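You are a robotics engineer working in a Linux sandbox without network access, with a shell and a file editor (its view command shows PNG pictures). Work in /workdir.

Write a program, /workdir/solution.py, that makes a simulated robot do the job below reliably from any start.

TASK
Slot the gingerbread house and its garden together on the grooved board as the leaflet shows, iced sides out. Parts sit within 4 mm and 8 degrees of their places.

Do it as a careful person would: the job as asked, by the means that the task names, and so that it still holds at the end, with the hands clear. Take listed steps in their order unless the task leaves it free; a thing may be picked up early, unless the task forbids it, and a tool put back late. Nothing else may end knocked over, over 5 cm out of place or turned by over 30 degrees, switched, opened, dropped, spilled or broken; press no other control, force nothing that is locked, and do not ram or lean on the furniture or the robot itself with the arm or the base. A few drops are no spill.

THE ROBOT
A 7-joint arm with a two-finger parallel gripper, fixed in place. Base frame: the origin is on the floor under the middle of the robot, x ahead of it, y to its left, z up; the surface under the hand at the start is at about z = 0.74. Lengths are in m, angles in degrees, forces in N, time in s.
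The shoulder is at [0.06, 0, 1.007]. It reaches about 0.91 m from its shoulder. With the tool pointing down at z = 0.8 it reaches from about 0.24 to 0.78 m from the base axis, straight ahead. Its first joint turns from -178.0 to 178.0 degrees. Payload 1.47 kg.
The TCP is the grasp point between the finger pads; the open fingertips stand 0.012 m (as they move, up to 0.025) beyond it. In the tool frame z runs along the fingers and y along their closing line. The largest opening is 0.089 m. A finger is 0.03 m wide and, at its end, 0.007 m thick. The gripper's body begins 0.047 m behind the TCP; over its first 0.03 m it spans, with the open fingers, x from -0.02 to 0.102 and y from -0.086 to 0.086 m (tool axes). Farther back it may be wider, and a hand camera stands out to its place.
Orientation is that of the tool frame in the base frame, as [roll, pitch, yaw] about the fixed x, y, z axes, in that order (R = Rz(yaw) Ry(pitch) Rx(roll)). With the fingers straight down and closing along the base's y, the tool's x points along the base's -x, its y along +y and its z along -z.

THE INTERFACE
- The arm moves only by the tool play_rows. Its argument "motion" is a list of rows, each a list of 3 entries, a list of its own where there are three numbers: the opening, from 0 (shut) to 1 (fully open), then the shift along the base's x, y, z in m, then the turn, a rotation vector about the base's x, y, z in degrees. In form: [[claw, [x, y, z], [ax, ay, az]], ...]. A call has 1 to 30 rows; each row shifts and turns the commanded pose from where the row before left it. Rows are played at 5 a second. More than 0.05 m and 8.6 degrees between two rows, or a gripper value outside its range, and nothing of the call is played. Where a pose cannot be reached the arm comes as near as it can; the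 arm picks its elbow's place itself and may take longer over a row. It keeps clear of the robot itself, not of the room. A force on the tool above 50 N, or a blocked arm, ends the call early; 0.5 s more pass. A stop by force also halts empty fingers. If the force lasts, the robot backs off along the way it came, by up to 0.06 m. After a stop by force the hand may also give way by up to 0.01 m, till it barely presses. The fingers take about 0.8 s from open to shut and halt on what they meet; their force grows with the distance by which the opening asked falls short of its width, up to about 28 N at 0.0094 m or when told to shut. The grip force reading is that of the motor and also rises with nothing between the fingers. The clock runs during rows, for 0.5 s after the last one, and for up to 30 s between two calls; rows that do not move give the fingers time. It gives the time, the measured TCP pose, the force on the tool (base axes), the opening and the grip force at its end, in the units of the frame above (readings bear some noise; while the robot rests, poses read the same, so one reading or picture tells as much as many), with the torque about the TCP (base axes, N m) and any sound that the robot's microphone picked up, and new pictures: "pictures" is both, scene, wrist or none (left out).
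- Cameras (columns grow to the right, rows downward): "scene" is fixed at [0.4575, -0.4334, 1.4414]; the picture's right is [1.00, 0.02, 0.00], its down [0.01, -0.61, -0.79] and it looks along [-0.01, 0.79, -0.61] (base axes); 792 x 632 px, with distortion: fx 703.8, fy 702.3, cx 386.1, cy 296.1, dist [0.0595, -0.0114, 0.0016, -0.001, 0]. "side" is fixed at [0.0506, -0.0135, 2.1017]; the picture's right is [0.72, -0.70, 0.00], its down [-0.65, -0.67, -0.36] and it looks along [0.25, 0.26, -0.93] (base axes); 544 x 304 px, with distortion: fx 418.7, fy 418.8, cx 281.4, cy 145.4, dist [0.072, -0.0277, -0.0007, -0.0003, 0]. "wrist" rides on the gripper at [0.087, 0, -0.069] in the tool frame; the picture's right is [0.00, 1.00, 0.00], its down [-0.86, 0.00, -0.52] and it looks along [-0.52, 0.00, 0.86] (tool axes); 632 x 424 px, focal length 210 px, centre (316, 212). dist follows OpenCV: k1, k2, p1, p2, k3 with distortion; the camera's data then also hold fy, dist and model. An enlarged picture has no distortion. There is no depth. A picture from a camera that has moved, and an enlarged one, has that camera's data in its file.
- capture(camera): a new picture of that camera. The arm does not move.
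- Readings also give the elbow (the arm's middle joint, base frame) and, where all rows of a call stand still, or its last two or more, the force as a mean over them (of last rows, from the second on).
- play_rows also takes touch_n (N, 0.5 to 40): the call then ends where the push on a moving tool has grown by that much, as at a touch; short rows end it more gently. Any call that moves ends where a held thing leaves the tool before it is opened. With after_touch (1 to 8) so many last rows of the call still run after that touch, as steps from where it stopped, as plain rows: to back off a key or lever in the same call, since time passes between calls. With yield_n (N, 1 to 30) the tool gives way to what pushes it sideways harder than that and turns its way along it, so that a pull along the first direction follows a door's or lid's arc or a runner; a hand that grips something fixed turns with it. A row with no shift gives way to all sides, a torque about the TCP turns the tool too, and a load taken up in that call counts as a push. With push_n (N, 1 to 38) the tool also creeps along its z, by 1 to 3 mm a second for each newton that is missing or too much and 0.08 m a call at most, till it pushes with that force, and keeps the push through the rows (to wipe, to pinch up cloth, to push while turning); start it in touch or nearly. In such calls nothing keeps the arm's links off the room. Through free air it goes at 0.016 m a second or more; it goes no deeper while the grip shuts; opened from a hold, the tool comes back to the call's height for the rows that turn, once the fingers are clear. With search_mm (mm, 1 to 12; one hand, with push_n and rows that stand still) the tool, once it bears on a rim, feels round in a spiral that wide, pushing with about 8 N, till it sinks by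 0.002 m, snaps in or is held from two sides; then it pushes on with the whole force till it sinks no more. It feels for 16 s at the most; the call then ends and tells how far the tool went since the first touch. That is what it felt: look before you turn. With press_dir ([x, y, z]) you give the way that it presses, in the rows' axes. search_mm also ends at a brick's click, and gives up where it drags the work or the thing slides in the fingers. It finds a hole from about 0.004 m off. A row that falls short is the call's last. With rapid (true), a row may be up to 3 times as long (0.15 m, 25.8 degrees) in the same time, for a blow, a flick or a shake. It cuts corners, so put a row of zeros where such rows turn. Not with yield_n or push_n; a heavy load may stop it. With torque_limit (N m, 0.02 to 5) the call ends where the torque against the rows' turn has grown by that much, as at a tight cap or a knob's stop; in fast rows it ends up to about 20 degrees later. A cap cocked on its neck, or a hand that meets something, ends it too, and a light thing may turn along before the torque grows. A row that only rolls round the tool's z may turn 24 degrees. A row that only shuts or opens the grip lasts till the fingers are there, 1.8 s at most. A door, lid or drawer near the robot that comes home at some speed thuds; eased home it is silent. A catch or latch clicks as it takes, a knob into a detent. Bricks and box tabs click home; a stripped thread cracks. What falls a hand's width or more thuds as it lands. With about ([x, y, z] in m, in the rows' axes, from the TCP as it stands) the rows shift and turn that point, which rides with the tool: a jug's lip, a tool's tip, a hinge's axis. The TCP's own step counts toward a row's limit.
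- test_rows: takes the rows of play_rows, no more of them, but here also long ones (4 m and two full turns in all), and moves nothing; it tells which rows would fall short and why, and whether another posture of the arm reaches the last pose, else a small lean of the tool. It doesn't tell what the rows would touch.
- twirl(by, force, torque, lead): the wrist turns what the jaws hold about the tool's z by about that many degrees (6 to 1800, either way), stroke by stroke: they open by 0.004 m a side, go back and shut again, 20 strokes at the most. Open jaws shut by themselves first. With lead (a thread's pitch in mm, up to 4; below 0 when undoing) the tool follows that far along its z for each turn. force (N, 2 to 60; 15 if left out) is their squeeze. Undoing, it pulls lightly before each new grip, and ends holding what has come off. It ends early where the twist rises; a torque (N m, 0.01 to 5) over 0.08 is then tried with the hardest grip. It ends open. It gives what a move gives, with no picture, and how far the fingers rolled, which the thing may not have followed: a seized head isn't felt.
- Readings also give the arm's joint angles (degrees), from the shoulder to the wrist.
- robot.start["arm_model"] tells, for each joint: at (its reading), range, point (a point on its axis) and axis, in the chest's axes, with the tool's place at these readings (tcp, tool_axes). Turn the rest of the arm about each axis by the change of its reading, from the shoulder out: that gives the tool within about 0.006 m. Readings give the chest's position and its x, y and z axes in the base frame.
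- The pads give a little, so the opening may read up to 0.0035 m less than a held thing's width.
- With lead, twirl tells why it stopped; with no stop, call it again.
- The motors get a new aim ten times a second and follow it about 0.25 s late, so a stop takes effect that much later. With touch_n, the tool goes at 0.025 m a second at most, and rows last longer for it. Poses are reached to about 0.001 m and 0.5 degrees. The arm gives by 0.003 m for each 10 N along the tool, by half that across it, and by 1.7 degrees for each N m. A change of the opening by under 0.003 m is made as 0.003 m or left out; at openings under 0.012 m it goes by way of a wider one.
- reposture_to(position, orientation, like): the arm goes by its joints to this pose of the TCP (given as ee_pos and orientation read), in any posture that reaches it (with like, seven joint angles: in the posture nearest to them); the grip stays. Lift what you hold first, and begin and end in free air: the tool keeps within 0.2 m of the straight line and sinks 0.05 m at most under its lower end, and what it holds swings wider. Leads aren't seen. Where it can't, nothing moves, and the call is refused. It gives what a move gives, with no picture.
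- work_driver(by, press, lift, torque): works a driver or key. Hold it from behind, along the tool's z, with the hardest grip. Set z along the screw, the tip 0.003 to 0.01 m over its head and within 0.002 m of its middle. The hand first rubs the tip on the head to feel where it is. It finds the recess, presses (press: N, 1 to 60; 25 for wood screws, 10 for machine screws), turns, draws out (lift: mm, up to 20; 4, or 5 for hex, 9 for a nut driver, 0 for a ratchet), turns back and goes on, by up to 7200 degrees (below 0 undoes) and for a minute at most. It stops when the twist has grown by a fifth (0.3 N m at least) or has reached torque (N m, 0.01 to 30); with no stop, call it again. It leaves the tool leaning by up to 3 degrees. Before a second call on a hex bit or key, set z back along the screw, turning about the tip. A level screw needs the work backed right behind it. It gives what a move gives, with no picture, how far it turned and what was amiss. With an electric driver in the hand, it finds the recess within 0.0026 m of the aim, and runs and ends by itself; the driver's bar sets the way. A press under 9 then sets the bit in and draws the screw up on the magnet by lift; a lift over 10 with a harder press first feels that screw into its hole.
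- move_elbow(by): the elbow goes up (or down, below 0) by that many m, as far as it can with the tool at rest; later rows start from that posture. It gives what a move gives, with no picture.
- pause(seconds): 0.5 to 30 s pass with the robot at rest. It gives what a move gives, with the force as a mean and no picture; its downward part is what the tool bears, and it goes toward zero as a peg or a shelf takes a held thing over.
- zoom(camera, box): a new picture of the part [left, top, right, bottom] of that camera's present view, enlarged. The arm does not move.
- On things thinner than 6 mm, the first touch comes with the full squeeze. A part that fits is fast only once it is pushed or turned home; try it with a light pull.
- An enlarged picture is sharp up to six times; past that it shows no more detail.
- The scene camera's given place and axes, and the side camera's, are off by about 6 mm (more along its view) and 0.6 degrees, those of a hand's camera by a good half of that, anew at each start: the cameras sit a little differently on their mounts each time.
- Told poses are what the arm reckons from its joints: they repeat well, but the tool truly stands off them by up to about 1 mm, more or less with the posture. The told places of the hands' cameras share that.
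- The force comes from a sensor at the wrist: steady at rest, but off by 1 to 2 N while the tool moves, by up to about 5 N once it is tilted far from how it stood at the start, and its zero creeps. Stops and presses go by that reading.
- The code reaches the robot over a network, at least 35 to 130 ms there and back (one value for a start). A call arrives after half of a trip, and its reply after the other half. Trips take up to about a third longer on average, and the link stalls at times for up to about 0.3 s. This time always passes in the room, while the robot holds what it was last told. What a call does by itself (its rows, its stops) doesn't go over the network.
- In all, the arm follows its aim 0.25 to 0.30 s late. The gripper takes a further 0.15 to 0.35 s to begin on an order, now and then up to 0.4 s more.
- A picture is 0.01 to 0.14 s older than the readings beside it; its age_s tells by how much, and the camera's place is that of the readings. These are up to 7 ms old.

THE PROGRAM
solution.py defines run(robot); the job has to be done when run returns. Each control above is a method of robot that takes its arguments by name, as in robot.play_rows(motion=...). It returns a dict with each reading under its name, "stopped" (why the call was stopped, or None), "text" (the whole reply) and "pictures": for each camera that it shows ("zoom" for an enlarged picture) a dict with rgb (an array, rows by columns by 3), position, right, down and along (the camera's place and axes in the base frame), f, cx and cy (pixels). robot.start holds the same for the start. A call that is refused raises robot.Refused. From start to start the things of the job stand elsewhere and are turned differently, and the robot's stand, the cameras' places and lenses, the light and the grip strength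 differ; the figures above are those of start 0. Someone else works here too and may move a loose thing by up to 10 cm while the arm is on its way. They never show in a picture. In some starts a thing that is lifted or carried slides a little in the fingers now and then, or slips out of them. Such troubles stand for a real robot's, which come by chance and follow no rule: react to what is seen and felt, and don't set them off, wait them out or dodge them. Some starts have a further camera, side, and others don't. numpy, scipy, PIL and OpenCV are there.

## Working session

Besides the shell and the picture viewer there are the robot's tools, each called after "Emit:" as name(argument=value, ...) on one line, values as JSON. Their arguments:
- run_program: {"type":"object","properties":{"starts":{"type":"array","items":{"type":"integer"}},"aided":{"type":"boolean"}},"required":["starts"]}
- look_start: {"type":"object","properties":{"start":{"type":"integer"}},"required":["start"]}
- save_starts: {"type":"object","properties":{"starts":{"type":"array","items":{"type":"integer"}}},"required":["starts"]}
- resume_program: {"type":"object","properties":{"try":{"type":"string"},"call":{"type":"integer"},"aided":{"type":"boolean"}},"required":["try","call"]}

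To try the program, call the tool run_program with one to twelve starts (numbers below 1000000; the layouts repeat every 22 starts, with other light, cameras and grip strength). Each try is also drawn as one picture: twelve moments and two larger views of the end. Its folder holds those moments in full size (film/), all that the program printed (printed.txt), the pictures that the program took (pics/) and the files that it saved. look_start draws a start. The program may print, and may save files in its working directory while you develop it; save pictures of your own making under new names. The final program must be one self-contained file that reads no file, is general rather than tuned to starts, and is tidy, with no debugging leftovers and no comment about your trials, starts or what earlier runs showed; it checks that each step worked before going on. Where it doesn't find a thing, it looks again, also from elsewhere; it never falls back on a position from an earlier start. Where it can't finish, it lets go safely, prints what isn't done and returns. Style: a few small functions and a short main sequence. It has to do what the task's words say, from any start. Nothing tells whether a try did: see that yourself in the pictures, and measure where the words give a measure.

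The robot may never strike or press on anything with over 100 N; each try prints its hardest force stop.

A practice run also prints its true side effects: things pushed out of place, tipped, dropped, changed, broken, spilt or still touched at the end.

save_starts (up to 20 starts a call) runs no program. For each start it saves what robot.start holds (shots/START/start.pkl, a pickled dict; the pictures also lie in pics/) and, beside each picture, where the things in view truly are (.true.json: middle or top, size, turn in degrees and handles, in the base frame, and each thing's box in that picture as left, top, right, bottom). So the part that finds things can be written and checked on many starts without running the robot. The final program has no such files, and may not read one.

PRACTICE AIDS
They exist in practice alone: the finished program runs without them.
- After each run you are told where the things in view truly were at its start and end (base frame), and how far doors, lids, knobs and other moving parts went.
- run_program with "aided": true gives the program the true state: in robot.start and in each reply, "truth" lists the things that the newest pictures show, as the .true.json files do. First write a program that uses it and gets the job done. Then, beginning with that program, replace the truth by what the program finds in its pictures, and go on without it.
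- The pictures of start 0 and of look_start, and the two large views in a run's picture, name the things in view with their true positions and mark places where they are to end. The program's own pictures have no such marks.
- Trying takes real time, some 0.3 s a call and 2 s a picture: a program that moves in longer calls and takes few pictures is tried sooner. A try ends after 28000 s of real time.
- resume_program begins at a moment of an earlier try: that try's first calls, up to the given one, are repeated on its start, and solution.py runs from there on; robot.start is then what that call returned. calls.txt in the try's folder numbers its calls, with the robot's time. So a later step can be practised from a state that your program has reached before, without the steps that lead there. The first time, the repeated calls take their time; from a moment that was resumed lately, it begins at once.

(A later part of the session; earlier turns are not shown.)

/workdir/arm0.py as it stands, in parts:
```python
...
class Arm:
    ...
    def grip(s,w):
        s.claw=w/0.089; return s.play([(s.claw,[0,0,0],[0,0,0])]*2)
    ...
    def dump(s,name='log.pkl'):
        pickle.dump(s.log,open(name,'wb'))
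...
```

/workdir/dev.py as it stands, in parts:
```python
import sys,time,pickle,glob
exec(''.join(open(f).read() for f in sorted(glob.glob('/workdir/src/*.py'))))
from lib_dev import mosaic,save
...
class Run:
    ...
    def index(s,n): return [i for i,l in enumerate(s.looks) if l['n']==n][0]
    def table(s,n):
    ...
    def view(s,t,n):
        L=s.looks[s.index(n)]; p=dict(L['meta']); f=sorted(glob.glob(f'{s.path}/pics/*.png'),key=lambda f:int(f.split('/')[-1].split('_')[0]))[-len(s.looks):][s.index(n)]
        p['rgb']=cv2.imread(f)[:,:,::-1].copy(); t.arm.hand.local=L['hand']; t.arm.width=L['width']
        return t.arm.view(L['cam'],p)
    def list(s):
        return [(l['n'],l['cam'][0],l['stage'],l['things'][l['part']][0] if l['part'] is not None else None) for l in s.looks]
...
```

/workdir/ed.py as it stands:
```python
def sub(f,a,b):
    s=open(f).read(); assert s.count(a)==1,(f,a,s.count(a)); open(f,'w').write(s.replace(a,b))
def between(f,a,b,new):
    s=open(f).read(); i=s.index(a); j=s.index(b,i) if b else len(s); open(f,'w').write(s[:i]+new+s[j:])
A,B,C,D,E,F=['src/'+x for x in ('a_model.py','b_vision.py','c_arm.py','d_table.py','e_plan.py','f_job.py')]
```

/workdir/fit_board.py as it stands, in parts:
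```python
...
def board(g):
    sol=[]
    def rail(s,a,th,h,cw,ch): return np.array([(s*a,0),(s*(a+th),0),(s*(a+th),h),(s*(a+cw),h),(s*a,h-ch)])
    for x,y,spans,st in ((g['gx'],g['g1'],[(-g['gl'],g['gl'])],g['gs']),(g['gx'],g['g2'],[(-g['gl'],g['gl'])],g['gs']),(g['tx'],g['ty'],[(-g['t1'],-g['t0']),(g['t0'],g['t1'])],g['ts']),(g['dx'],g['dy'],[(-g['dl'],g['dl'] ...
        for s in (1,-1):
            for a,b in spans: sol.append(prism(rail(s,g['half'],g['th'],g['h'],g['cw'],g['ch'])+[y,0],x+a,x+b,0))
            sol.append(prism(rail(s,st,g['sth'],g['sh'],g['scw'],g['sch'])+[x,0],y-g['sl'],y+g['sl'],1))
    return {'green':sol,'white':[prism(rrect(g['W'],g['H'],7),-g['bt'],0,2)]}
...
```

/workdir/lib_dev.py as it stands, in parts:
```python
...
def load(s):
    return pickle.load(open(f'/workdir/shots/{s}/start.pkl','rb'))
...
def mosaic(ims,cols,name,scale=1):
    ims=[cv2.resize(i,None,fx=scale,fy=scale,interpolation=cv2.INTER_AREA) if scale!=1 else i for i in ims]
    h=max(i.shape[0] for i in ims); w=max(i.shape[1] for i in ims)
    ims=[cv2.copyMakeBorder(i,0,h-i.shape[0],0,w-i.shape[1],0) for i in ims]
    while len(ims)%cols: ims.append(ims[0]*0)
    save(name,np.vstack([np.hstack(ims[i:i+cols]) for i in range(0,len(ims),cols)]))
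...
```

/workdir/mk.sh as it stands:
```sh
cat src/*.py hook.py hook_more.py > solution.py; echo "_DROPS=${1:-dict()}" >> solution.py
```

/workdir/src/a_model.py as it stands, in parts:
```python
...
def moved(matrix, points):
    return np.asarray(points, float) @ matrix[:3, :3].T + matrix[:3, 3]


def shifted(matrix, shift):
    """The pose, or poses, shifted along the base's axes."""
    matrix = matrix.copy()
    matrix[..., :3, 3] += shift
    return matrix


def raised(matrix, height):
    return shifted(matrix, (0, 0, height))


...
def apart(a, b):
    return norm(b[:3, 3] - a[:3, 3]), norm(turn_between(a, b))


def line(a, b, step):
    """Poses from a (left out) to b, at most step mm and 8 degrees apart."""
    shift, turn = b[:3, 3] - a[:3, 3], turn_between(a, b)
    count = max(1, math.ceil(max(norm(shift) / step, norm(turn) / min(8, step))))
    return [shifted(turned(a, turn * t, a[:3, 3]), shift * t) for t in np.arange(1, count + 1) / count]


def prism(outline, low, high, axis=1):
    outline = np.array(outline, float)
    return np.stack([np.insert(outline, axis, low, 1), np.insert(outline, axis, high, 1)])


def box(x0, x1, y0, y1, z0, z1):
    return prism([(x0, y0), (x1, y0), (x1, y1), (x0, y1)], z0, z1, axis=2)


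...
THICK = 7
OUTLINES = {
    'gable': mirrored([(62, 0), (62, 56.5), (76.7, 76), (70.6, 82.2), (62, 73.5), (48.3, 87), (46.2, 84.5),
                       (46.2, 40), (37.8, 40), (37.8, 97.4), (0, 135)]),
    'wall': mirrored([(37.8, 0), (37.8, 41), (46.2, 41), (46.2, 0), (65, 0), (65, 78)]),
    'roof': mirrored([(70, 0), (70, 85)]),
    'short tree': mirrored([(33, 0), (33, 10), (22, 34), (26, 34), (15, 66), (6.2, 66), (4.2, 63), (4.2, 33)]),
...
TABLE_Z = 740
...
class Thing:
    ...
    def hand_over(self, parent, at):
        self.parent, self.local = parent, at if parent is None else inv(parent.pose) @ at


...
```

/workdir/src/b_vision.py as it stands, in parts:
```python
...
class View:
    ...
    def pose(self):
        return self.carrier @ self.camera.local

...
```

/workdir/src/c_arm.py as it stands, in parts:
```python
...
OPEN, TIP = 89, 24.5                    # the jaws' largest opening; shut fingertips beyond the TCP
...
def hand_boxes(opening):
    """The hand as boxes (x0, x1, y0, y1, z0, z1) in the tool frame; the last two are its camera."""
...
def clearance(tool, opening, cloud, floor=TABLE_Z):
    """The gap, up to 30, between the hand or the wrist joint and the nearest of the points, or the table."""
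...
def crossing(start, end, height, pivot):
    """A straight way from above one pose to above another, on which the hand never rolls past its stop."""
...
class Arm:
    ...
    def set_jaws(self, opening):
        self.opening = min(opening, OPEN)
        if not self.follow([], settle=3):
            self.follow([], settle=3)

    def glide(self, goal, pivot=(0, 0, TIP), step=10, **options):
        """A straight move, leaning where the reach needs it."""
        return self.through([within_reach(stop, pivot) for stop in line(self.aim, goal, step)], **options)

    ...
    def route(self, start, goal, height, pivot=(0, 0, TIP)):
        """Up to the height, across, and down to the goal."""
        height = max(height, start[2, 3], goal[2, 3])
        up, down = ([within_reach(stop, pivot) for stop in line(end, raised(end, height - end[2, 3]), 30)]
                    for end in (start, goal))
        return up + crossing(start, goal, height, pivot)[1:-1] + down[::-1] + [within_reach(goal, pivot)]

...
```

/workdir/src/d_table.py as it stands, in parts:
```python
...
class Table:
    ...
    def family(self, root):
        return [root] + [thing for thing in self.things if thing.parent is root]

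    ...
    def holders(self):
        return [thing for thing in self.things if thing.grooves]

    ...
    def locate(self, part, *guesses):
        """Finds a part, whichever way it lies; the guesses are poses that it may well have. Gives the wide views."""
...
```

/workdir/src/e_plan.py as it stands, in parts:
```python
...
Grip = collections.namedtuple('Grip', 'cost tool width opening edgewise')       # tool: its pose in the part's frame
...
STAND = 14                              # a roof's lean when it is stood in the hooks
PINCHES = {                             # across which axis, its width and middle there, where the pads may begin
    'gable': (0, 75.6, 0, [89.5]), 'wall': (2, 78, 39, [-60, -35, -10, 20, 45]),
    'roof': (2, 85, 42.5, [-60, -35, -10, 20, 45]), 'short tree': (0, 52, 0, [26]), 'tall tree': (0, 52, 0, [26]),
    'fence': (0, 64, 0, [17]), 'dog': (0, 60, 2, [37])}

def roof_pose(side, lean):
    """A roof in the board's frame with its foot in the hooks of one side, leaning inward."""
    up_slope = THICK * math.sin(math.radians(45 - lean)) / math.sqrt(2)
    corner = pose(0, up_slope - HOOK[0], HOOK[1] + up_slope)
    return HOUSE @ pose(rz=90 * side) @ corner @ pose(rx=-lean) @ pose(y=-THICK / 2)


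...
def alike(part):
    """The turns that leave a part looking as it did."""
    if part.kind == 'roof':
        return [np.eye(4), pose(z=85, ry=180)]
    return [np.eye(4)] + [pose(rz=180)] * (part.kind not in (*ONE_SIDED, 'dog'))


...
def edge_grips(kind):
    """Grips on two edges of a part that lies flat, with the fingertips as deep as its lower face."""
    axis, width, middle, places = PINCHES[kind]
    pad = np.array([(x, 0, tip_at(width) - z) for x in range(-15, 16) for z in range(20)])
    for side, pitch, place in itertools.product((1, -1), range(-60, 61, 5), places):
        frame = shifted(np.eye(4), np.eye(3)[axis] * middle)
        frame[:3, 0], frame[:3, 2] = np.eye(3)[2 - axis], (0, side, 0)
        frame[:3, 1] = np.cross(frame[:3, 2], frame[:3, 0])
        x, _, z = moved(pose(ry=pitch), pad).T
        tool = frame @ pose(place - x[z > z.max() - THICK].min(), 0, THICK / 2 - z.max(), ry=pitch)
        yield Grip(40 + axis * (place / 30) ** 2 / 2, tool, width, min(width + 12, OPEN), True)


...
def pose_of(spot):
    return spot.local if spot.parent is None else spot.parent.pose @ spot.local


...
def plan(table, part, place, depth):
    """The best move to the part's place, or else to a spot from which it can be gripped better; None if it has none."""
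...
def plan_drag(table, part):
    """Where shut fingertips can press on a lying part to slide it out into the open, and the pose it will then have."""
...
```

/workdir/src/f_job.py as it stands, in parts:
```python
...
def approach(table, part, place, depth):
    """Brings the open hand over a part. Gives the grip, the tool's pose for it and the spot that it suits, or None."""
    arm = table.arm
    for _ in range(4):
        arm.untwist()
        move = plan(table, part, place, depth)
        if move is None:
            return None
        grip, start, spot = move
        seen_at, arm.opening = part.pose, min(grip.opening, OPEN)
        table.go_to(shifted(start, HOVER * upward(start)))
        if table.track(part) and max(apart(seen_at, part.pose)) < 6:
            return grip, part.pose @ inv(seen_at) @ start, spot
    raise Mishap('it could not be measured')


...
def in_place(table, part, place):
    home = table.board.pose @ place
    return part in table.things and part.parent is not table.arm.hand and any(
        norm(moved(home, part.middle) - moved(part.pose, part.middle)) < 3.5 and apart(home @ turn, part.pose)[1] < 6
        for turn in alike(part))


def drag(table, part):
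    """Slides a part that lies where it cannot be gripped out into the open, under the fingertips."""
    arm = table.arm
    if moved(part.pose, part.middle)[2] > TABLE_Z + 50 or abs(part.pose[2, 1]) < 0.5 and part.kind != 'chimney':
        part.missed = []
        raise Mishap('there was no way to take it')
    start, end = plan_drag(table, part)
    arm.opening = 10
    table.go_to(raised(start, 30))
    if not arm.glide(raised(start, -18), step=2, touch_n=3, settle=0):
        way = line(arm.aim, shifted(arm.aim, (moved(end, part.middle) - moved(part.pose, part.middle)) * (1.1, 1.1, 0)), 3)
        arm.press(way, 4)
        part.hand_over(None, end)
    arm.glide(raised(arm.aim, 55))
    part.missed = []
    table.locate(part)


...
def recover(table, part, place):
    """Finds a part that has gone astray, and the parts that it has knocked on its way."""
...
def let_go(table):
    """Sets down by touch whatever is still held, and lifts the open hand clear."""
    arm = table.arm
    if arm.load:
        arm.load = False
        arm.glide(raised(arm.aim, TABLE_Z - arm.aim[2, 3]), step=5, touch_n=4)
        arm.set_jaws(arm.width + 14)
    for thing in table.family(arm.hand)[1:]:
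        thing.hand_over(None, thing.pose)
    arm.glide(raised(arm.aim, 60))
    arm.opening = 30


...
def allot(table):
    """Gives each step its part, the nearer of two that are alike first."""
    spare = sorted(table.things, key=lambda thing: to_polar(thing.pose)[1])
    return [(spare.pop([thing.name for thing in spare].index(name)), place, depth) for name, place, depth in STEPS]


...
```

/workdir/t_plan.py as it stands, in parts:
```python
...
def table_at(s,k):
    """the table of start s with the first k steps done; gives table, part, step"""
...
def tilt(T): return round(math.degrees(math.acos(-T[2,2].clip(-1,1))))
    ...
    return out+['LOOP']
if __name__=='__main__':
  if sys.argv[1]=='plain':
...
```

Emit:
resume_program(try="033_start29", call=402, aided=true)

```text
start 29: the program ran to its end; ended at 1137 s after 109 calls; force stops 0; side effects: none; picture: runs/036_start29/film.png
truly, at the start (base frame, m): grooved board middle [0.517, 0.13, 0.749], turned 51.0 degrees; gingerbread fence middle [0.399, 0.398, 0.767], turned -71.0 degrees; gingerbread dog middle [0.453, 0.416, 0.778], turned -71.0 degrees; gingerbread wall middle [0.505, 0.435, 0.787], turned -71.0 degrees; gingerbread roof middle [0.558, 0.454, 0.79], turned -71.0 degrees; gingerbread door gable middle [0.611, 0.473, 0.815], turned -71.0 degrees; gingerbread fence middle [0.477, -0.197, 0.767], turned -88.0 degrees; gingerbread short tree middle [0.53, -0.195, 0.781], turned -88.0 degrees; gingerbread tall tree middle [0.582, -0.193, 0.797], turned -88.0 degrees; gingerbread wall middle [0.635, -0.192, 0.787], turned -88.0 degrees; gingerbread roof middle [0.688, -0.19, 0.79], turned -88.0 degrees; gingerbread window gable middle [0.741, -0.189, 0.815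], turned -88.0 degrees; gingerbread chimney middle [0.407, 0.595, 0.762], turned 150.0 degrees
truly, at the end (base frame, m): grooved board middle [0.517, 0.13, 0.749], turned 51.0 degrees; gingerbread fence middle [0.399, 0.398, 0.767], turned -71.0 degrees; gingerbread dog middle [0.453, 0.416, 0.778], turned -71.0 degrees; gingerbread wall middle [0.496, 0.144, 0.789], turned 141.0 degrees; gingerbread roof middle [0.491, 0.138, 0.855], turned 142.0 degrees; gingerbread door gable middle [0.503, 0.085, 0.817], turned 52.0 degrees; gingerbread fence middle [0.477, -0.197, 0.767], turned -88.0 degrees; gingerbread short tree middle [0.377, -0.341, 0.743], turned 0.0 degrees; gingerbread tall tree middle [0.582, -0.193, 0.797], turned -88.0 degrees; gingerbread wall middle [0.444, 0.078, 0.789], turned -39.0 degrees; gingerbread roof middle [0.45, 0.083, 0.855], turned -38.0 degrees; gingerbread window gable middle [0.437, 0.137, 0.817], turned -128.0 degrees; gingerbread chimney middle [0.451, 0.126, 0.902], turned 52.0 degrees; cooling rack middle [0.609, -0.193, 0.75], turned -88.0 degrees; washing basket middle [0.668, -0.652, 0.775], turned -90.0 degrees
0 31 True ([0.376, -0.332, 0.743], 0.0) [(49.2, 0.1, 0.0), (46.3, 0.1, 0.7), (44.9, 7.3, 0.5)] [-0.3  0.5 -1.3]
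45 26 True ([0.376, -0.332, 0.743], 0.0) [(49.2, 0.1, -0.2), (47.5, 2.9, 1.0), (46.3, 11.3, 0.5)] [ 1.1 -0.6 -0.5]
55 28 True ([0.376, -0.332, 0.743], 0.0) [(49.2, 0.0, -0.4), (46.8, 0.0, 0.0), (45.6, 8.3, -0.4)] [ 0.6 -0.2 -0.2]
40 26 True ([0.376, -0.332, 0.743], 0.0) [(48.5, 0.1, -0.5), (46.8, 2.3, 0.9), (45.1, 7.8, 1.2)] [ 0.6  0.2 -1.3]
35 23 True ([0.376, -0.333, 0.743], 0.0) [(49.7, 0.4, 0.3), (46.8, 2.8, 2.4), (45.6, 9.3, 3.1)] [ 0.7 -0.8 -1.2]
30 23 True ([0.376, -0.335, 0.743], 0.0) [(49.2, 0.6, 0.7), (46.3, 2.0, 3.5), (45.1, 7.3, 5.5)] [ 1.7 -0.2 -1.9]
25 21 True ([0.376, -0.338, 0.743], 0.0) [(49.7, 0.7, 1.6), (48.0, 6.0, 3.6), (44.4, 4.2, 7.2)] [ 1.3 -1.  -3.3]
35 26 True ([0.377, -0.34, 0.743], 0.0) [(48.7, 0.1, -0.3), (46.8, 1.1, 1.2), (44.9, 7.0, 1.9)] [ 0.4 -0.4 -1.7]
```

```bash
cd /workdir && cat > /tmp/e5.py <<'EOF'
import sys; sys.path.insert(0,'/workdir')
from ed import *
between(E,'PINCHES = {','def roof_pose','''PINCHES = {                             # across which axis, width and middle there, starts and length of usable edge
    'gable': (0, 75.6, 0, [89.5], 8), 'short tree': (0, 49, 0, [27], 7), 'tall tree': (0, 52, 0, [26], 8),
    'wall': (2, 78, 39, [-60, -35, -10, 20, 45], 20), 'roof': (2, 85, 42.5, [-60, -35, -10, 20, 45], 25),
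    'fence': (0, 64, 0, [17], 13), 'dog': (0, 60, 2, [37], 9)}


''')
sub(E,"axis, width, middle, places = PINCHES[kind]","axis, width, middle, places, length = PINCHES[kind]")
sub(E,"""        tool = frame @ pose(place - x[z > z.max() - THICK].min(), 0, THICK / 2 - z.max(), ry=pitch)
        yield Grip(40 + axis * (place / 30) ** 2 / 2, tool, width, min(width + 12, OPEN), True)
""","""        first = x[z > z.max() - THICK].min()
        shallow = z.max() - z[x <= first + length].max()
        tool = frame @ pose(place - first, 0, THICK / 2 - z.max(), ry=pitch)
        yield Grip(40 + axis * (place / 30) ** 2 / 2 + 2 * shallow ** 2, tool, width, min(width + 12, OPEN), True)
""")
sub(F,"""        arm.glide(raised(arm.aim, TABLE_Z - arm.aim[2, 3]), step=5, touch_n=4)
        arm.set_jaws(arm.width + 14)
    for thing in table.family(arm.hand)[1:]:
""","""        arm.glide(raised(arm.aim, TABLE_Z - arm.aim[2, 3]), step=5, touch_n=4)
    for thing in table.family(arm.hand)[1:]:
        arm.set_jaws(arm.width + 14)
""")
EOF
python3 /tmp/e5.py; cat > t_v.py <<'EOF'
from dev import *
r=Run('033_start32'); ims=[]
for n in (302,346):
    i=r.index(n); t,part=r.table(r.looks[min(i+1,len(r.looks)-1)]['n'])
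    ims+=[r.view(t,L['n']).rgb.clip(0,255).astype(np.uint8) for L in r.looks[i-3:i+1:2]]
mosaic(ims,2,'v')
EOF
python3 t_v.py
```

```text
(no output)
```

View /workdir/pics/v.png

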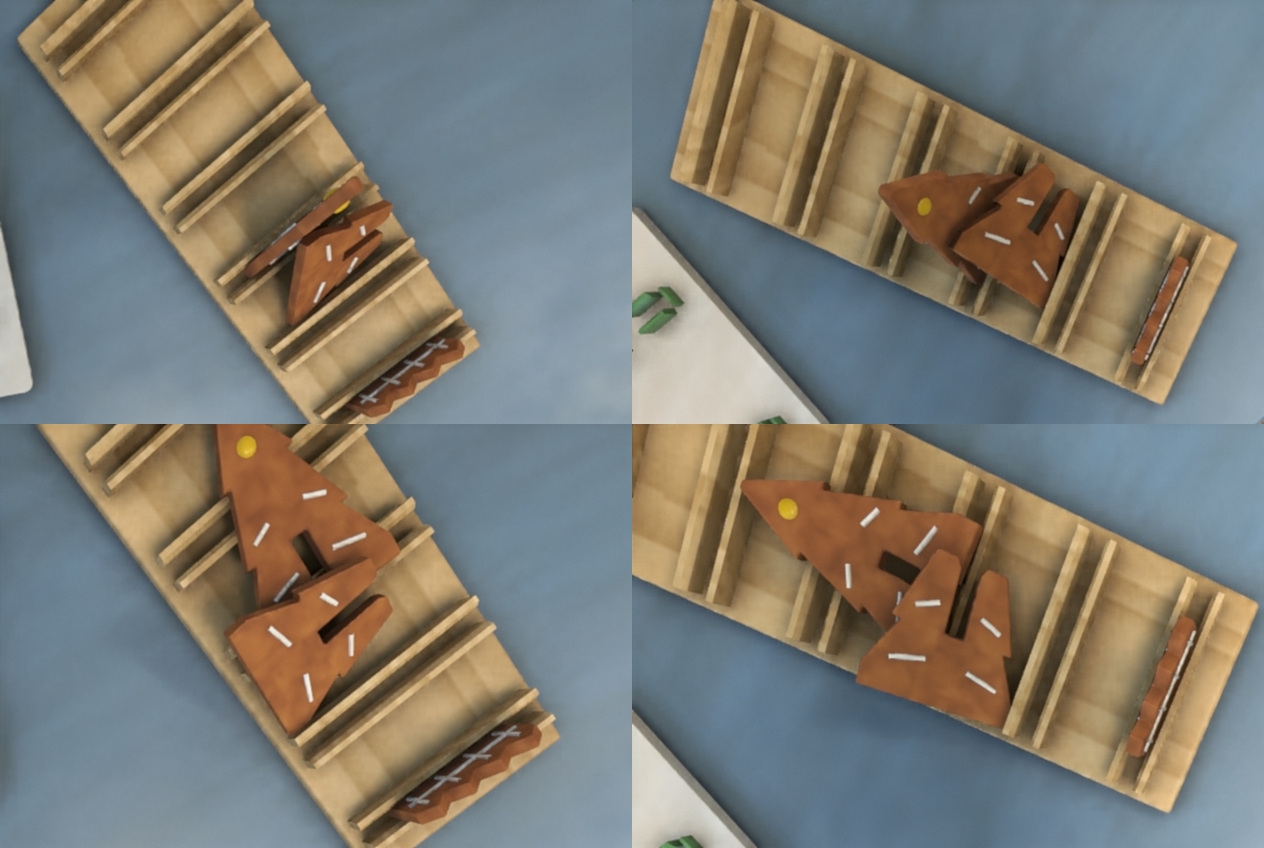

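```bash
cd /workdir && python3 -c "import mujoco" 2>&1 | tail -1; python3 -c "import pybullet" 2>&1 | tail -1; for d in runs/02[5-9]* runs/03[0-3]*; do [ -f $d/dev.log ] && awk -v d=${d#runs/} '/^== /{p=$2" "$3} /held n=/{h=$2} /left the tool/{if(!w){print d,p,h,$2,$6,$7; w=1}} /identify/{if(w&&/True/){sub(/true-est.*/,""); print "      ->",$0; w=0}} /in place|plan/{w=0}' $d/dev.log; done | cut -c1-130 | grep -v chimney | tail -60
```

```text
ModuleNotFoundError: No module named 'pybullet'
031_start5 wall n=81 n=87 88 27: the
      ->   identify n=105 wall True 0.87 [586 195 780] [587 194 739] normal [-0.90 0.44 -0.01] 
032_start4 wall n=81 n=87 88 11: the
      ->   identify n=105 wall True 0.93 [623 230 782] [641 254 755] normal [0.39 0.51 0.77] 
032_start5 fence n=285 n=291 292 12: the
032_start6 roof n=107 n=113 114 9: the
      ->   identify n=131 roof True 0.91 [282 565 792] [290 570 831] normal [0.81 0.54 -0.23] 
032_start6 tall tree n=275 276 14: the
      ->   identify n=293 tall tree True 0.84 [463 147 748] [504 121 744] normal [0.03 0.08 1.00] 
033_start25 roof n=129 n=135 136 6: the
      ->   identify n=153 roof True 0.93 [551 -335 789] [551 -334 832] normal [0.95 0.33 0.00] 
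033_start25 roof n=129 n=159 160 21: the
      ->   identify n=177 roof True 0.98 [575 -157 760] [590 -118 765] normal [-0.10 0.18 -0.98] 
033_start29 short tree n=283 332 3: the
      ->   identify n=352 short tree True 0.91 [376 -328 744] [375 -362 744] normal [-0.00 -0.00 1.00] 
033_start29 short tree n=283 360 3: the
      ->   identify n=377 short tree True 0.89 [376 -331 745] [376 -364 744] normal [0.00 -0.00 1.00] 
```

```bash
cd /workdir && python3 -c "import mujoco; print(mujoco.__version__)"; python3 t_survey.py 0 1 2 3 4 5 6 7 8 9 10 >/dev/null; cat > phys.py <<'EOF'
"""my own rough physics model, for making fallen-part states and trying pushes offline"""
from t_plan import *
import mujoco
def convex_pieces(o):
    o=[np.array(p,float) for p in o]; o=[p for i,p in enumerate(o) if norm(p-o[i-1])>1e-6]
    if cv2.contourArea(np.float32(o),True)<0: o=o[::-1]
    cr=lambda a,b,c:(b[0]-a[0])*(c[1]-a[1])-(b[1]-a[1])*(c[0]-a[0])
    idx=list(range(len(o))); tris=[]
    while len(idx)>3:
        best=None
        for k in range(len(idx)):
            a,b,c=(o[idx[(k+d)%len(idx)]] for d in (-1,0,1))
            if cr(a,b,c)<=1e-9: continue
            if any(min(cr(a,b,o[j]),cr(b,c,o[j]),cr(c,a,o[j]))>=-1e-9 for j in idx if j not in (idx[k-1],idx[k],idx[(k+1)%len(idx)])): continue
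            if best is None or norm(a-c)<best[0]: best=(norm(a-c),k)
        k=best[1]; tris.append([idx[k-1],idx[k],idx[(k+1)%len(idx)]]); idx.pop(k)
    tris.append(idx); area=lambda P:cv2.contourArea(cv2.convexHull(np.float32([o[i] for i in P])))
    tris=[set(t) for t in tris if area(t)>1e-3]; go=True
    while go:
        go=False
        for a,b in itertools.combinations(tris,2):
            if len(a&b)>=2 and abs(area(a|b)-area(a)-area(b))<0.01: tris.remove(a); tris.remove(b); tris.append(a|b); go=True; break
    return [np.array([o[i] for i in P]) for P in tris]
def quat(P): q=Rotation.from_matrix(P[:3,:3]).as_quat(); return np.r_[q[3],q[:3]]
S_=lambda v:' '.join('%.6g'%x for x in np.ravel(v))
class World:
    def __init__(s,t):
        s.t=t; s.free=[x for x in t.things if x.name!='leaflet']; A=[];B=[]
        for i,x in enumerate(t.things):
            if 'brown' in x.solids:
                h=x.cloud[:,1].max(); sol=[prism(p,-h,h) for p in convex_pieces(OUTLINES[x.kind])]
            else: sol=[q for g in x.solids.values() for q in g]
            if x.name=='board': sol[-1]=box(-150,150,-100,100,-10,0)
            if x.name=='rack': sol[0]=sol[0].copy(); sol[0][0,:,2]=-8
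            G=''
            for j,q in enumerate(sol):
                A.append(f'<mesh name="m{i}_{j}" vertex="{S_(q/1e3)}"/>'); G+=f'<geom type="mesh" mesh="m{i}_{j}" density="{700 if "brown" in x.solids else 900}"/>'
            B.append(f'<body name="b{i}" pos="{S_(x.pose[:3,3]/1e3)}" quat="{S_(quat(x.pose))}">{"<freejoint/>"*(x in s.free)}{G}</body>')
        (cx,cy),(w,h),a=cv2.minAreaRect(t.corners)
        B.append(f'<geom type="box" size="{w/2e3} {h/2e3} .02" pos="{cx/1e3} {cy/1e3} .72" euler="0 0 {a}"/><geom type="plane" size="3 3 1"/>')
        G=''.join(f'<geom type="box" friction="1.2" priority="1" density="2000" pos="{S_((b[::2]+b[1::2])/2e3)}" size="{S_((b[1::2]-b[::2])/2e3)}"/>' for b in hand_boxes(10)[:8])
        B.append(f'<body name="hand" pos="0 0 2" gravcomp="1"><freejoint/>{G}</body>')
        s.m=mujoco.MjModel.from_xml_string(f'<mujoco><option timestep="0.001" cone="elliptic" impratio="3" integrator="implicitfast"><flag multiccd="enable"/></option><default><geom friction="0.6" solref="0.004 1"/></default><asset>{"".join(A)}</asset><worldbody>{"".join(B)}</worldbody></mujoco>')
        s.d=mujoco.MjData(s.m); s.hand=s.m.body('hand').id; s.aim=None
    def put(s,x,P,v=(0,0,0,0,0,0)):
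        i=s.free.index(x) if x!='hand' else len(s.free); s.d.qpos[7*i:7*i+7]=np.r_[P[:3,3]/1e3,quat(P)]; s.d.qvel[6*i:6*i+6]=v
    def get(s,x):
        i=s.free.index(x) if x!='hand' else len(s.free); q=s.d.qpos[7*i:7*i+7]; P=pose(*q[:3]*1e3); P[:3,:3]=Rotation.from_quat(np.r_[q[4:],q[3]]).as_matrix(); return P
    def run(s,T): s.put('hand',pose(z=2000)); mujoco.mj_step(s.m,s.d,int(T*1000))
    def stroke(s,way,press=0,touch=0,speed=40):
        """the hand follows poses on springs; gives the index at which the touch force was met"""
        i=len(s.free); s.put('hand',way[0]); R=quat(way[0]); pts=[way[0][:3,3]]
        for a,b in zip(way,way[1:]): pts+=list(np.linspace(a[:3,3],b[:3,3],max(2,int(apart(a,b)[0]/speed*500)))[1:])
        top=0
        for p in pts:
            e=p/1e3-s.d.qpos[7*i:7*i+3]; F=3000*e-60*s.d.qvel[6*i:6*i+3]; top=max(top,norm(F))
            if press: F[2]=-press-30*s.d.qvel[6*i+2]
            s.d.qfrc_applied[6*i:6*i+3]=F; s.d.qpos[7*i+3:7*i+7]=R; s.d.qvel[6*i+3:6*i+6]=0; mujoco.mj_step(s.m,s.d,2)
            if touch and norm(3000*e)>touch+2.4: break
        s.d.qfrc_applied[:]=0; return s.get('hand'),bool(touch and norm(3000*e)>touch+2.4)
    def sync(s):
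        for x in s.free:
            if x.grooves: x.local=s.get(x)
        for x in s.free:
            if not x.grooves:
                x.hand_over(None,s.get(x))
def jobs_of(t): return allot(t)
def scenario(seed):
    rng=np.random.default_rng(seed); s=rng.integers(11); k=seed%12
    t0,_,_=table_at(s,0); t=t0; jobs=allot(t)
    for part,place,depth in jobs[:k]: part.hand_over(t.board,raised(t.board.pose@place,0.1))
    part,place,depth=jobs[k]; w=World(t); w.run(0.15); 
    m=plan(t,part,place,depth); grip,start,spot=m; held=inv(grip.tool)
    above=raised(pose_of(spot)@grip.tool,spot.depth+30); lifted=raised(start,14)
    cloud=t.cloud(above,part,radius=900); things=cKDTree(cloud)
    for height in np.arange(max(lifted[2,3],above[2,3]),1100,15):
        way=crossing(lifted,above,height,(0,0,0)); points=np.vstack([moved(tool@held,part.cloud[::4]) for tool in way])
        if points[:,2].min()>770 and things.query(points,distance_upper_bound=22)[0].min()>22 and all(clearance(tool,6,cloud)>20 for tool in way): break
    way=[lifted]+t.arm.route(lifted,above,height,(0,0,0)); way=[p for a,b in zip(way,way[1:]) for p in line(a,b,45)]
    i=rng.integers(len(way)-1); P=way[i]@held; v=(way[i+1]@held-P)[:3,3]*5/1e3*rng.uniform(.5,1)
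    w.put(part,P@pose(*part.middle)@pose(0,0,0,*rng.normal(size=3)*(2,5,2))@pose(*-part.middle),np.r_[v,rng.normal(size=3)*(0.7,1.5,0.5)]); w.run(1.6); w.sync()
    return t,w,jobs,k,s
def draw(t,centre,scale=1.6,size=400):
    im=np.full((size,size,3),(90,110,130),np.uint8); F=[]
    V=pose(rx=-20)
    for x in t.things:
        for col,g in x.solids.items():
            for q in g:
                W=moved(V,moved(x.pose,q)-centre); n=q.shape[1]
                for f in [W[0],W[1]]+[np.array([W[0,i],W[0,i-1],W[1,i-1],W[1,i]]) for i in range(n)]:
                    nn=sum(np.cross(f[i-1],f[i]) for i in range(len(f))); sh=0.5+0.5*abs(nn@(0.3,0.3,0.9))/(norm(nn)+1e-9)
                    F.append(((col not in('white',) and q is not g[0] or col in('brown','green'),f[:,2].mean()+20*(col=='brown')),f,np.array(dict(brown=(190,110,60),icing=(255,255,255),white=(230,230,230),green=(40,130,50),wood=(220,190,120))[col])*sh))
    for _,f,c in sorted(F,key=lambda a:a[0]):
        p=np.int32(f[:,:2]*(scale,-scale)+size/2); cv2.fillPoly(im,[p],c.tolist()); cv2.polylines(im,[p],True,(c*.6).tolist())
    return im
if __name__=='__main__':
    for seed in range(int(sys.argv[1]),int(sys.argv[2])):
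        t0=time.time(); t,w,jobs,k,s=scenario(seed); part=jobs[k][0]
        pickle.dump((s,k,w.d.qpos.copy()),open(f'/tmp/fall{seed}.pkl','wb'))
        print(seed,s,part.name,moved(part.pose,part.middle).round(),part.pose[2,1].round(2),[p.name for p,pl,_ in jobs[:k] if not in_place(t,p,pl)],'%.0fs'%(time.time()-t0),flush=True)
EOF
python3 phys.py 0 12
```

```text
3.10.0
0 9 window gable [ 518. -267.  793.] 0.81 [] 2s
1 5 door gable [418. 338. 810.] 0.54 ['window gable'] 1s
2 9 wall [417.  48. 763.] 1.0 [] 2s
3 8 wall [ 455. -530.  780.] 0.81 [] 1s
4 7 roof [444.  86. 856.] -0.71 [] 2s
5 7 roof [526. 254. 759.] 0.98 [] 1s
6 4 chimney [394. 574. 761.] -0.0 [] 1s
7 10 short tree [649. 254. 764.] 1.0 [] 3s
8 7 tall tree [533. -99. 746.] 0.99 [] 17s
9 4 fence [433. 329. 769.] 0.0 [] 14s
10 8 fence [ 540. -234.  769.] 0.0 [] 12s
11 1 dog [268. 494. 778.] 0.22 [] 3s
```

```bash
cd /workdir && (timeout 570 python3 phys.py 12 132 > /tmp/p1 2>&1 & timeout 570 python3 phys.py 132 252 > /tmp/p2 2>&1; wait); wc -l /tmp/p1 /tmp/p2; grep -c "\['" /tmp/p1 /tmp/p2; tail -2 /tmp/p1
```

```text
  117 /tmp/p1
  119 /tmp/p2
  236 total
/tmp/p1:10
/tmp/p2:7
127 5 short tree [648.  -8. 777.] 0.86 [] 2s
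128 7 tall tree [625.  80. 751.] -0.98 [] 15s
```

```bash
cd /workdir && cat >> phys.py <<'EOF'
def restore(seed):
    s,k,q=pickle.load(open(f'/tmp/fall{seed}.pkl','rb')); t,_,_=table_at(s,0); jobs=allot(t); w=World(t); w.d.qpos[:]=q; w.sync(); return t,w,jobs,k,s
def kind(t,part,m,place):
    grip,start,spot=m; P=pose_of(spot)
    final=spot.parent is t.board and norm((spot.local-place)[:3,3])<12 and (part.kind=='roof' and spot.depth==10 or any(apart(spot.local,place@a)[1]<4.5 for a in alike(part)))
    final|=part.kind=='roof' and spot.depth==10
    return '%s%d>%s'%('E' if grip.edgewise else 'F',tilt(start),'home' if final else 'bed' if spot.parent is None else spot.parent.name[0]+('up' if abs(P[2,2])>.9 else 'side'))
EOF
python3 - <<'EOF'
s=open('/workdir/phys.py').read(); i=s.index("if __name__"); j=s.index("def restore"); open('/workdir/phys.py','w').write(s[:i]+s[j:]+s[i:j])
EOF
cat > t_first.py <<'EOF'
from phys import *
import os
for seed in range(int(sys.argv[1]),252,2):
    if not os.path.exists(f'/tmp/fall{seed}.pkl'): continue
    t,w,jobs,k,s=restore(seed); part,place,depth=jobs[k]; t0=time.time()
    z=moved(part.pose,part.middle)[2]
    if z<700: out='FLOOR'
    elif in_place(t,part,place): out='there'
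    else: m=plan(t,part,place,depth); out=kind(t,part,m,place) if m else 'NONE'
    print(seed,s,part.name,round(z),part.pose[2,1].round(2),out,'%.0fs'%(time.time()-t0),flush=True)
EOF
(python3 t_first.py 0 > /tmp/p1 2>&1 & python3 t_first.py 1 > /tmp/p2 2>&1; wait); cat /tmp/p1 /tmp/p2 | awk '{print $(NF-1)}' | sed 's/[0-9]//g' | sort | uniq -c
```

```text
Still running in the background as job /tmp/bash_jobs.1000/c7d58a4cf396 (pid 7938).
```

```bash
cd /workdir && cat /tmp/bash_jobs.1000/c7d58a4cf396/stdout; cat /tmp/p1 /tmp/p2 | grep -E "NONE|FLOOR" | sort -n | tr '\n' ';'; cat > t_v.py <<'EOF'
from phys import *
L=sorted(int(l.split()[0]) for f in ('/tmp/p1','/tmp/p2') for l in open(f) if 'NONE' in l); ims=[]
for seed in L[int(sys.argv[1]):][:35]:
    t,w,jobs,k,s=restore(seed); part=jobs[k][0]; im=draw(t,moved(part.pose,part.middle),0.9,230); cv2.putText(im,'%d %s'%(seed,part.name),(3,14),0,.45,(255,255,0)); ims.append(im)
mosaic(ims,7,'v')
EOF
python3 t_v.py 0
```

```text
     28 E>bed
      4 E>bup
     23 E>home
     22 E>rside
     21 E>rup
      8 F>bed
     98 F>home
      2 F>rside
      3 F>rup
      1 FLOOR
     23 NONE
     15 there
15 10 wall 762 -1.0 NONE 0s;35 1 dog 743 1.0 NONE 2s;42 0 chimney 752 1.0 NONE 42s;50 8 wall 807 0.54 NONE 160s;55 10 short tree 754 -1.0 NONE 1s;95 4 dog 762 1.0 NONE 0s;97 1 door gable 799 -0.73 NONE 0s;102 4 chimney 752 -1.0 NONE 4s;104 7 tall tree 761 0.95 NONE 5s;107 1 dog 777 0.67 NONE 103s;114 1 chimney 772 1.0 NONE 0s;135 5 wall 763 -1.0 NONE 14s;141 4 fence 744 1.0 NONE 5s;148 1 roof 753 -0.98 NONE 0s;155 1 dog 748 -0.99 NONE 2s;156 10 window gable 753 -0.99 NONE 0s;163 4 short tree 762 -1.0 NONE 3s;168 4 window gable 743 -1.0 NONE 1s;177 7 fence 744 1.0 NONE 4s;186 0 chimney 774 -0.69 NONE 0s;189 4 fence 3 -1.0 FLOOR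 0s;197 10 roof 856 -0.71 NONE 107s;200 0 tall tree 786 0.59 NONE 0s;219 1 wall 762 -0.99 NONE 0s;
```

View /workdir/pics/v.png

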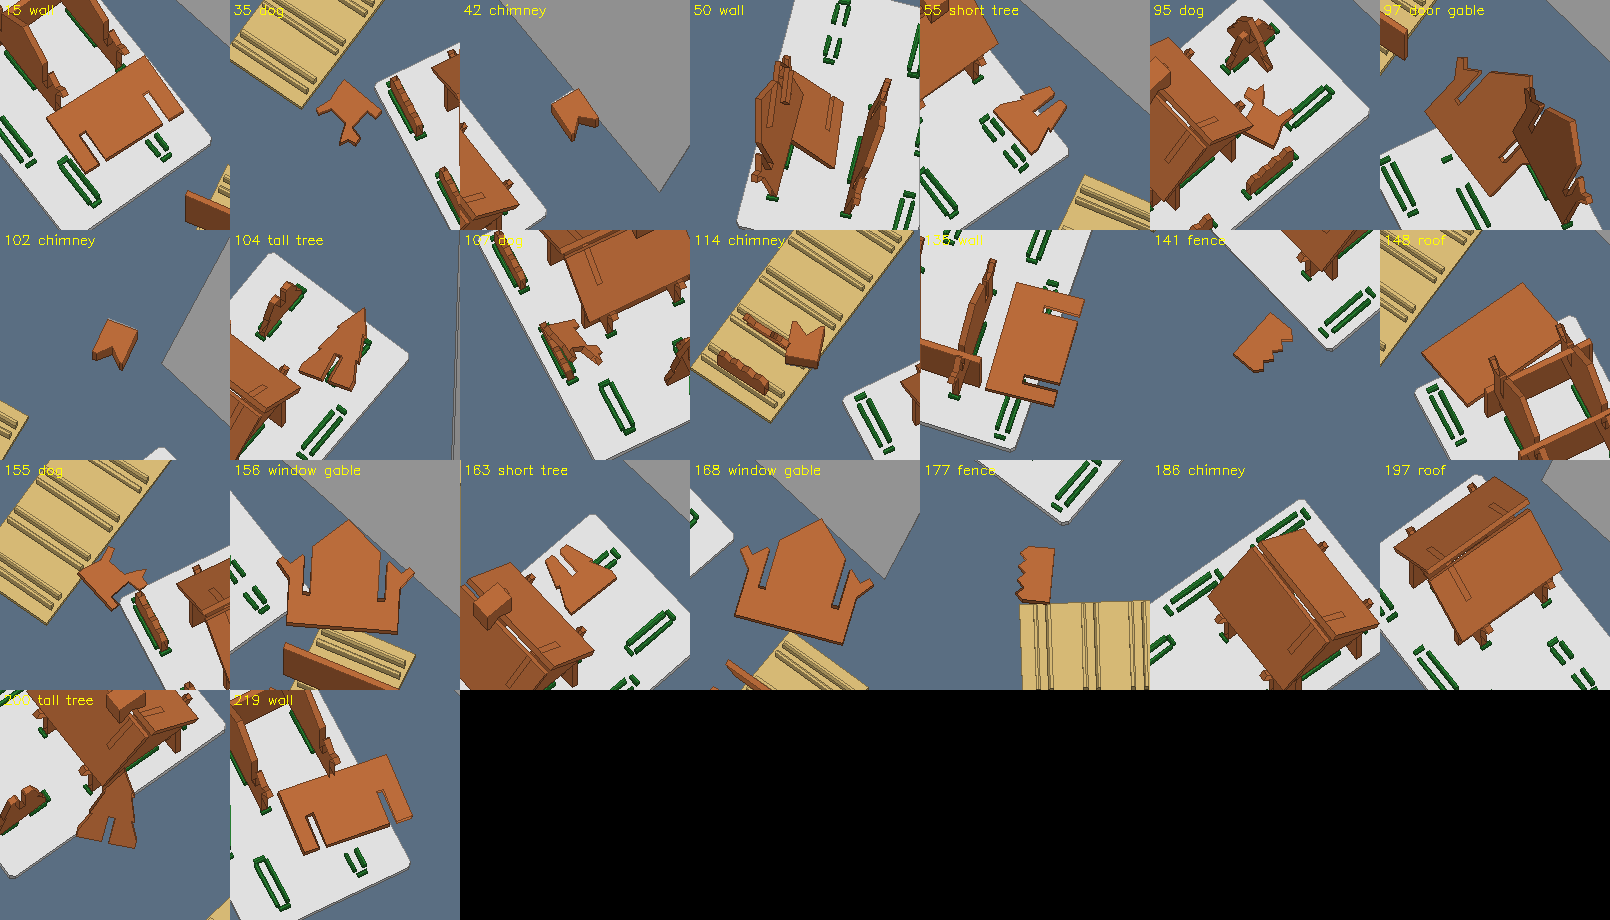

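```bash
cd /workdir && cat > t_chain.py <<'EOF'
from phys import *
def do_drag(t,w,part):
    start,end=plan_drag(t,part); P0=part.pose
    T,hit=w.stroke([raised(start,30),raised(start,-18)],touch=3,speed=25)
    if hit: T,_=w.stroke([T,shifted(T,(moved(end,part.middle)-moved(P0,part.middle))*(1.1,1.1,0))],press=4,speed=40)
    w.stroke([T,raised(T,55)],speed=100); w.run(.5); w.sync()
    return 'drag%d/%d/%d'%(tilt(start),norm(moved(end-P0,part.middle)[:2]),norm(moved(part.pose-P0,part.middle)[:2]))
def chain2(seed):
    t,w,jobs,k,s=restore(seed); part,place,depth=jobs[k]; out=[]; H=[h.pose for h in t.holders()]; P={p:inv(t.board.pose)@p.pose for p,_,_ in jobs[:k]}; P2={p:p.pose for p,_,_ in jobs[k+1:]}
    for i in range(5):
        m=plan(t,part,place,depth) if i else None
        if m: out.append(kind(t,part,m,place)); break
        try: out.append(do_drag(t,w,part))
        except Trouble: out.append('TROUBLE'); break
    else: out.append('STUCK')
    out+=['!'+p.name for p in P if max(apart(P[p],inv(t.board.pose)@p.pose))>4]+['?'+p.name for p in P2 if max(apart(P2[p],p.pose))>15]+['holder%d'%apart(h.pose,a)[0] for h,a in zip(t.holders(),H) if apart(h.pose,a)[0]>10]
    return part.name,out
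if __name__=='__main__':
    for seed in map(int,sys.argv[1:]):
        t0=time.time(); print(seed,*chain2(seed),'%.0fs'%(time.time()-t0),flush=True)
EOF
(timeout 570 python3 t_chain.py 15 35 42 55 95 97 102 104 114 135 141 50 > /tmp/c1 2>&1 & timeout 570 python3 t_chain.py 148 155 156 163 168 177 186 200 219 107 > /tmp/c2 2>&1; wait); cat /tmp/c1 /tmp/c2
```

```text
15 wall ['drag0/40/34', 'E13>rside'] 4s
35 dog ['drag0/20/16', 'E60>home'] 5s
42 chimney ['drag20/39/14', 'drag0/200/148', 'F30>bed'] 89s
55 short tree ['drag20/39/24', 'E6>bed'] 9s
95 dog ['drag0/20/7', 'E11>bed'] 6s
97 door gable ['drag0/19/21', 'E18>bed', '!window gable'] 4s
102 chimney ['drag40/40/52', 'drag40/79/20', 'drag20/79/52', 'drag20/20/1', 'F40>home'] 23s
104 tall tree ['drag0/99/74', 'E7>bed'] 13s
114 chimney ['drag40/100/69', 'F0>home'] 10s
135 wall ['drag0/39/31', 'E26>rside'] 10s
141 fence ['drag0/79/69', 'E60>home'] 3s
50 wall ['drag0/20/36', 'E16>rside', '!window gable'] 5s
148 roof ['drag0/20/12', 'E21>rside'] 6s
155 dog ['drag0/100/27', 'drag0/80/57', 'E45>rup'] 14s
156 window gable ['drag20/20/15', 'E27>bed'] 5s
163 short tree ['drag20/79/49', 'E5>bed'] 15s
168 window gable ['drag20/20/13', 'drag20/20/10', 'drag20/20/13', 'drag20/19/11', 'drag20/19/14', 'STUCK'] 27s
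177 fence ['drag0/40/33', 'E40>bup'] 35s
186 chimney ['TROUBLE'] 8s
200 tall tree ['drag40/19/2', 'drag40/19/3', 'drag40/20/10', 'E49>bed'] 19s
219 wall ['drag0/20/10', 'drag0/20/13', 'E9>rside'] 9s
107 dog ['TROUBLE'] 7s
```

```bash
cd /workdir && python3 - <<'EOF'
from ed import *
sub(F,"""    part.missed = []
    table.locate(part)
""","""    part.missed = []
""")
sub(F,"""    if move is None:
        return drag(table, part)
""","""    if move is None:
        drag(table, part)
        return recover(table, part, place)
""")
EOF
(python3 t_plan.py plain 0 1 2 3 4 5 > /tmp/c1 2>&1 & python3 t_plan.py plain 6 7 8 9 10 > /tmp/c2 2>&1; wait); cat /tmp/c1 /tmp/c2
```

```text
0 F30>30 F20>20 F0>0 F0>0 F0>14 F10>17 F0>0 F20>20 F10>10 F10>11 F10>11 F10>10 56s
1 F41>40 F20>20 F0>0 F0>0 F0>14 F20>24 F0>0 F20>20 F10>10 F10>11 F10>11 F10>10 63s
2 F10>10 F0>0 F0>0 F0>0 F0>14 F0>14 F0>0 F20>20 F10>10 F10>11 F10>11 F10>10 53s
3 F0>0 F0>0 F0>0 F0>0 F0>14 F0>14 F0>0 F20>20 F10>10 F10>11 F10>11 F10>10 52s
4 F20>20 F20>20 F0>0 F0>0 F0>14 F10>17 F30>30 F20>20 F10>10 F10>11 F10>11 F10>10 33s
5 F41>40 F0>0 F0>0 F0>0 F0>14 F30>33 F10>10 F20>20 F10>10 F10>11 F10>11 F10>10 61s
6 F20>20 F0>0 F0>0 F0>0 F0>14 F0>14 F10>10 F20>20 F10>10 F10>11 F10>11 F10>10 64s
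7 F20>20 F30>30 F0>0 F0>0 F0>14 F0>14 F10>10 F20>20 F10>10 F10>11 F10>11 F10>10 68s
8 F20>20 F0>0 F0>0 F0>0 F0>14 F10>17 F0>0 F20>20 F10>10 F10>11 F10>11 F10>10 40s
9 F10>10 F0>0 F0>0 F0>0 F0>14 F0>14 F0>0 F10>10 F10>10 F10>11 F10>11 F10>10 48s
10 F10>10 F0>0 F0>0 F0>0 F0>14 F0>14 F10>10 F20>20 F0>0 F10>11 F10>11 F10>10 56s
```

```bash
cd /workdir && sh mk.sh '(0.33,0,12)' && python3 -c "import ast;ast.parse(open('solution.py').read())"
```

```text
(no output)
```

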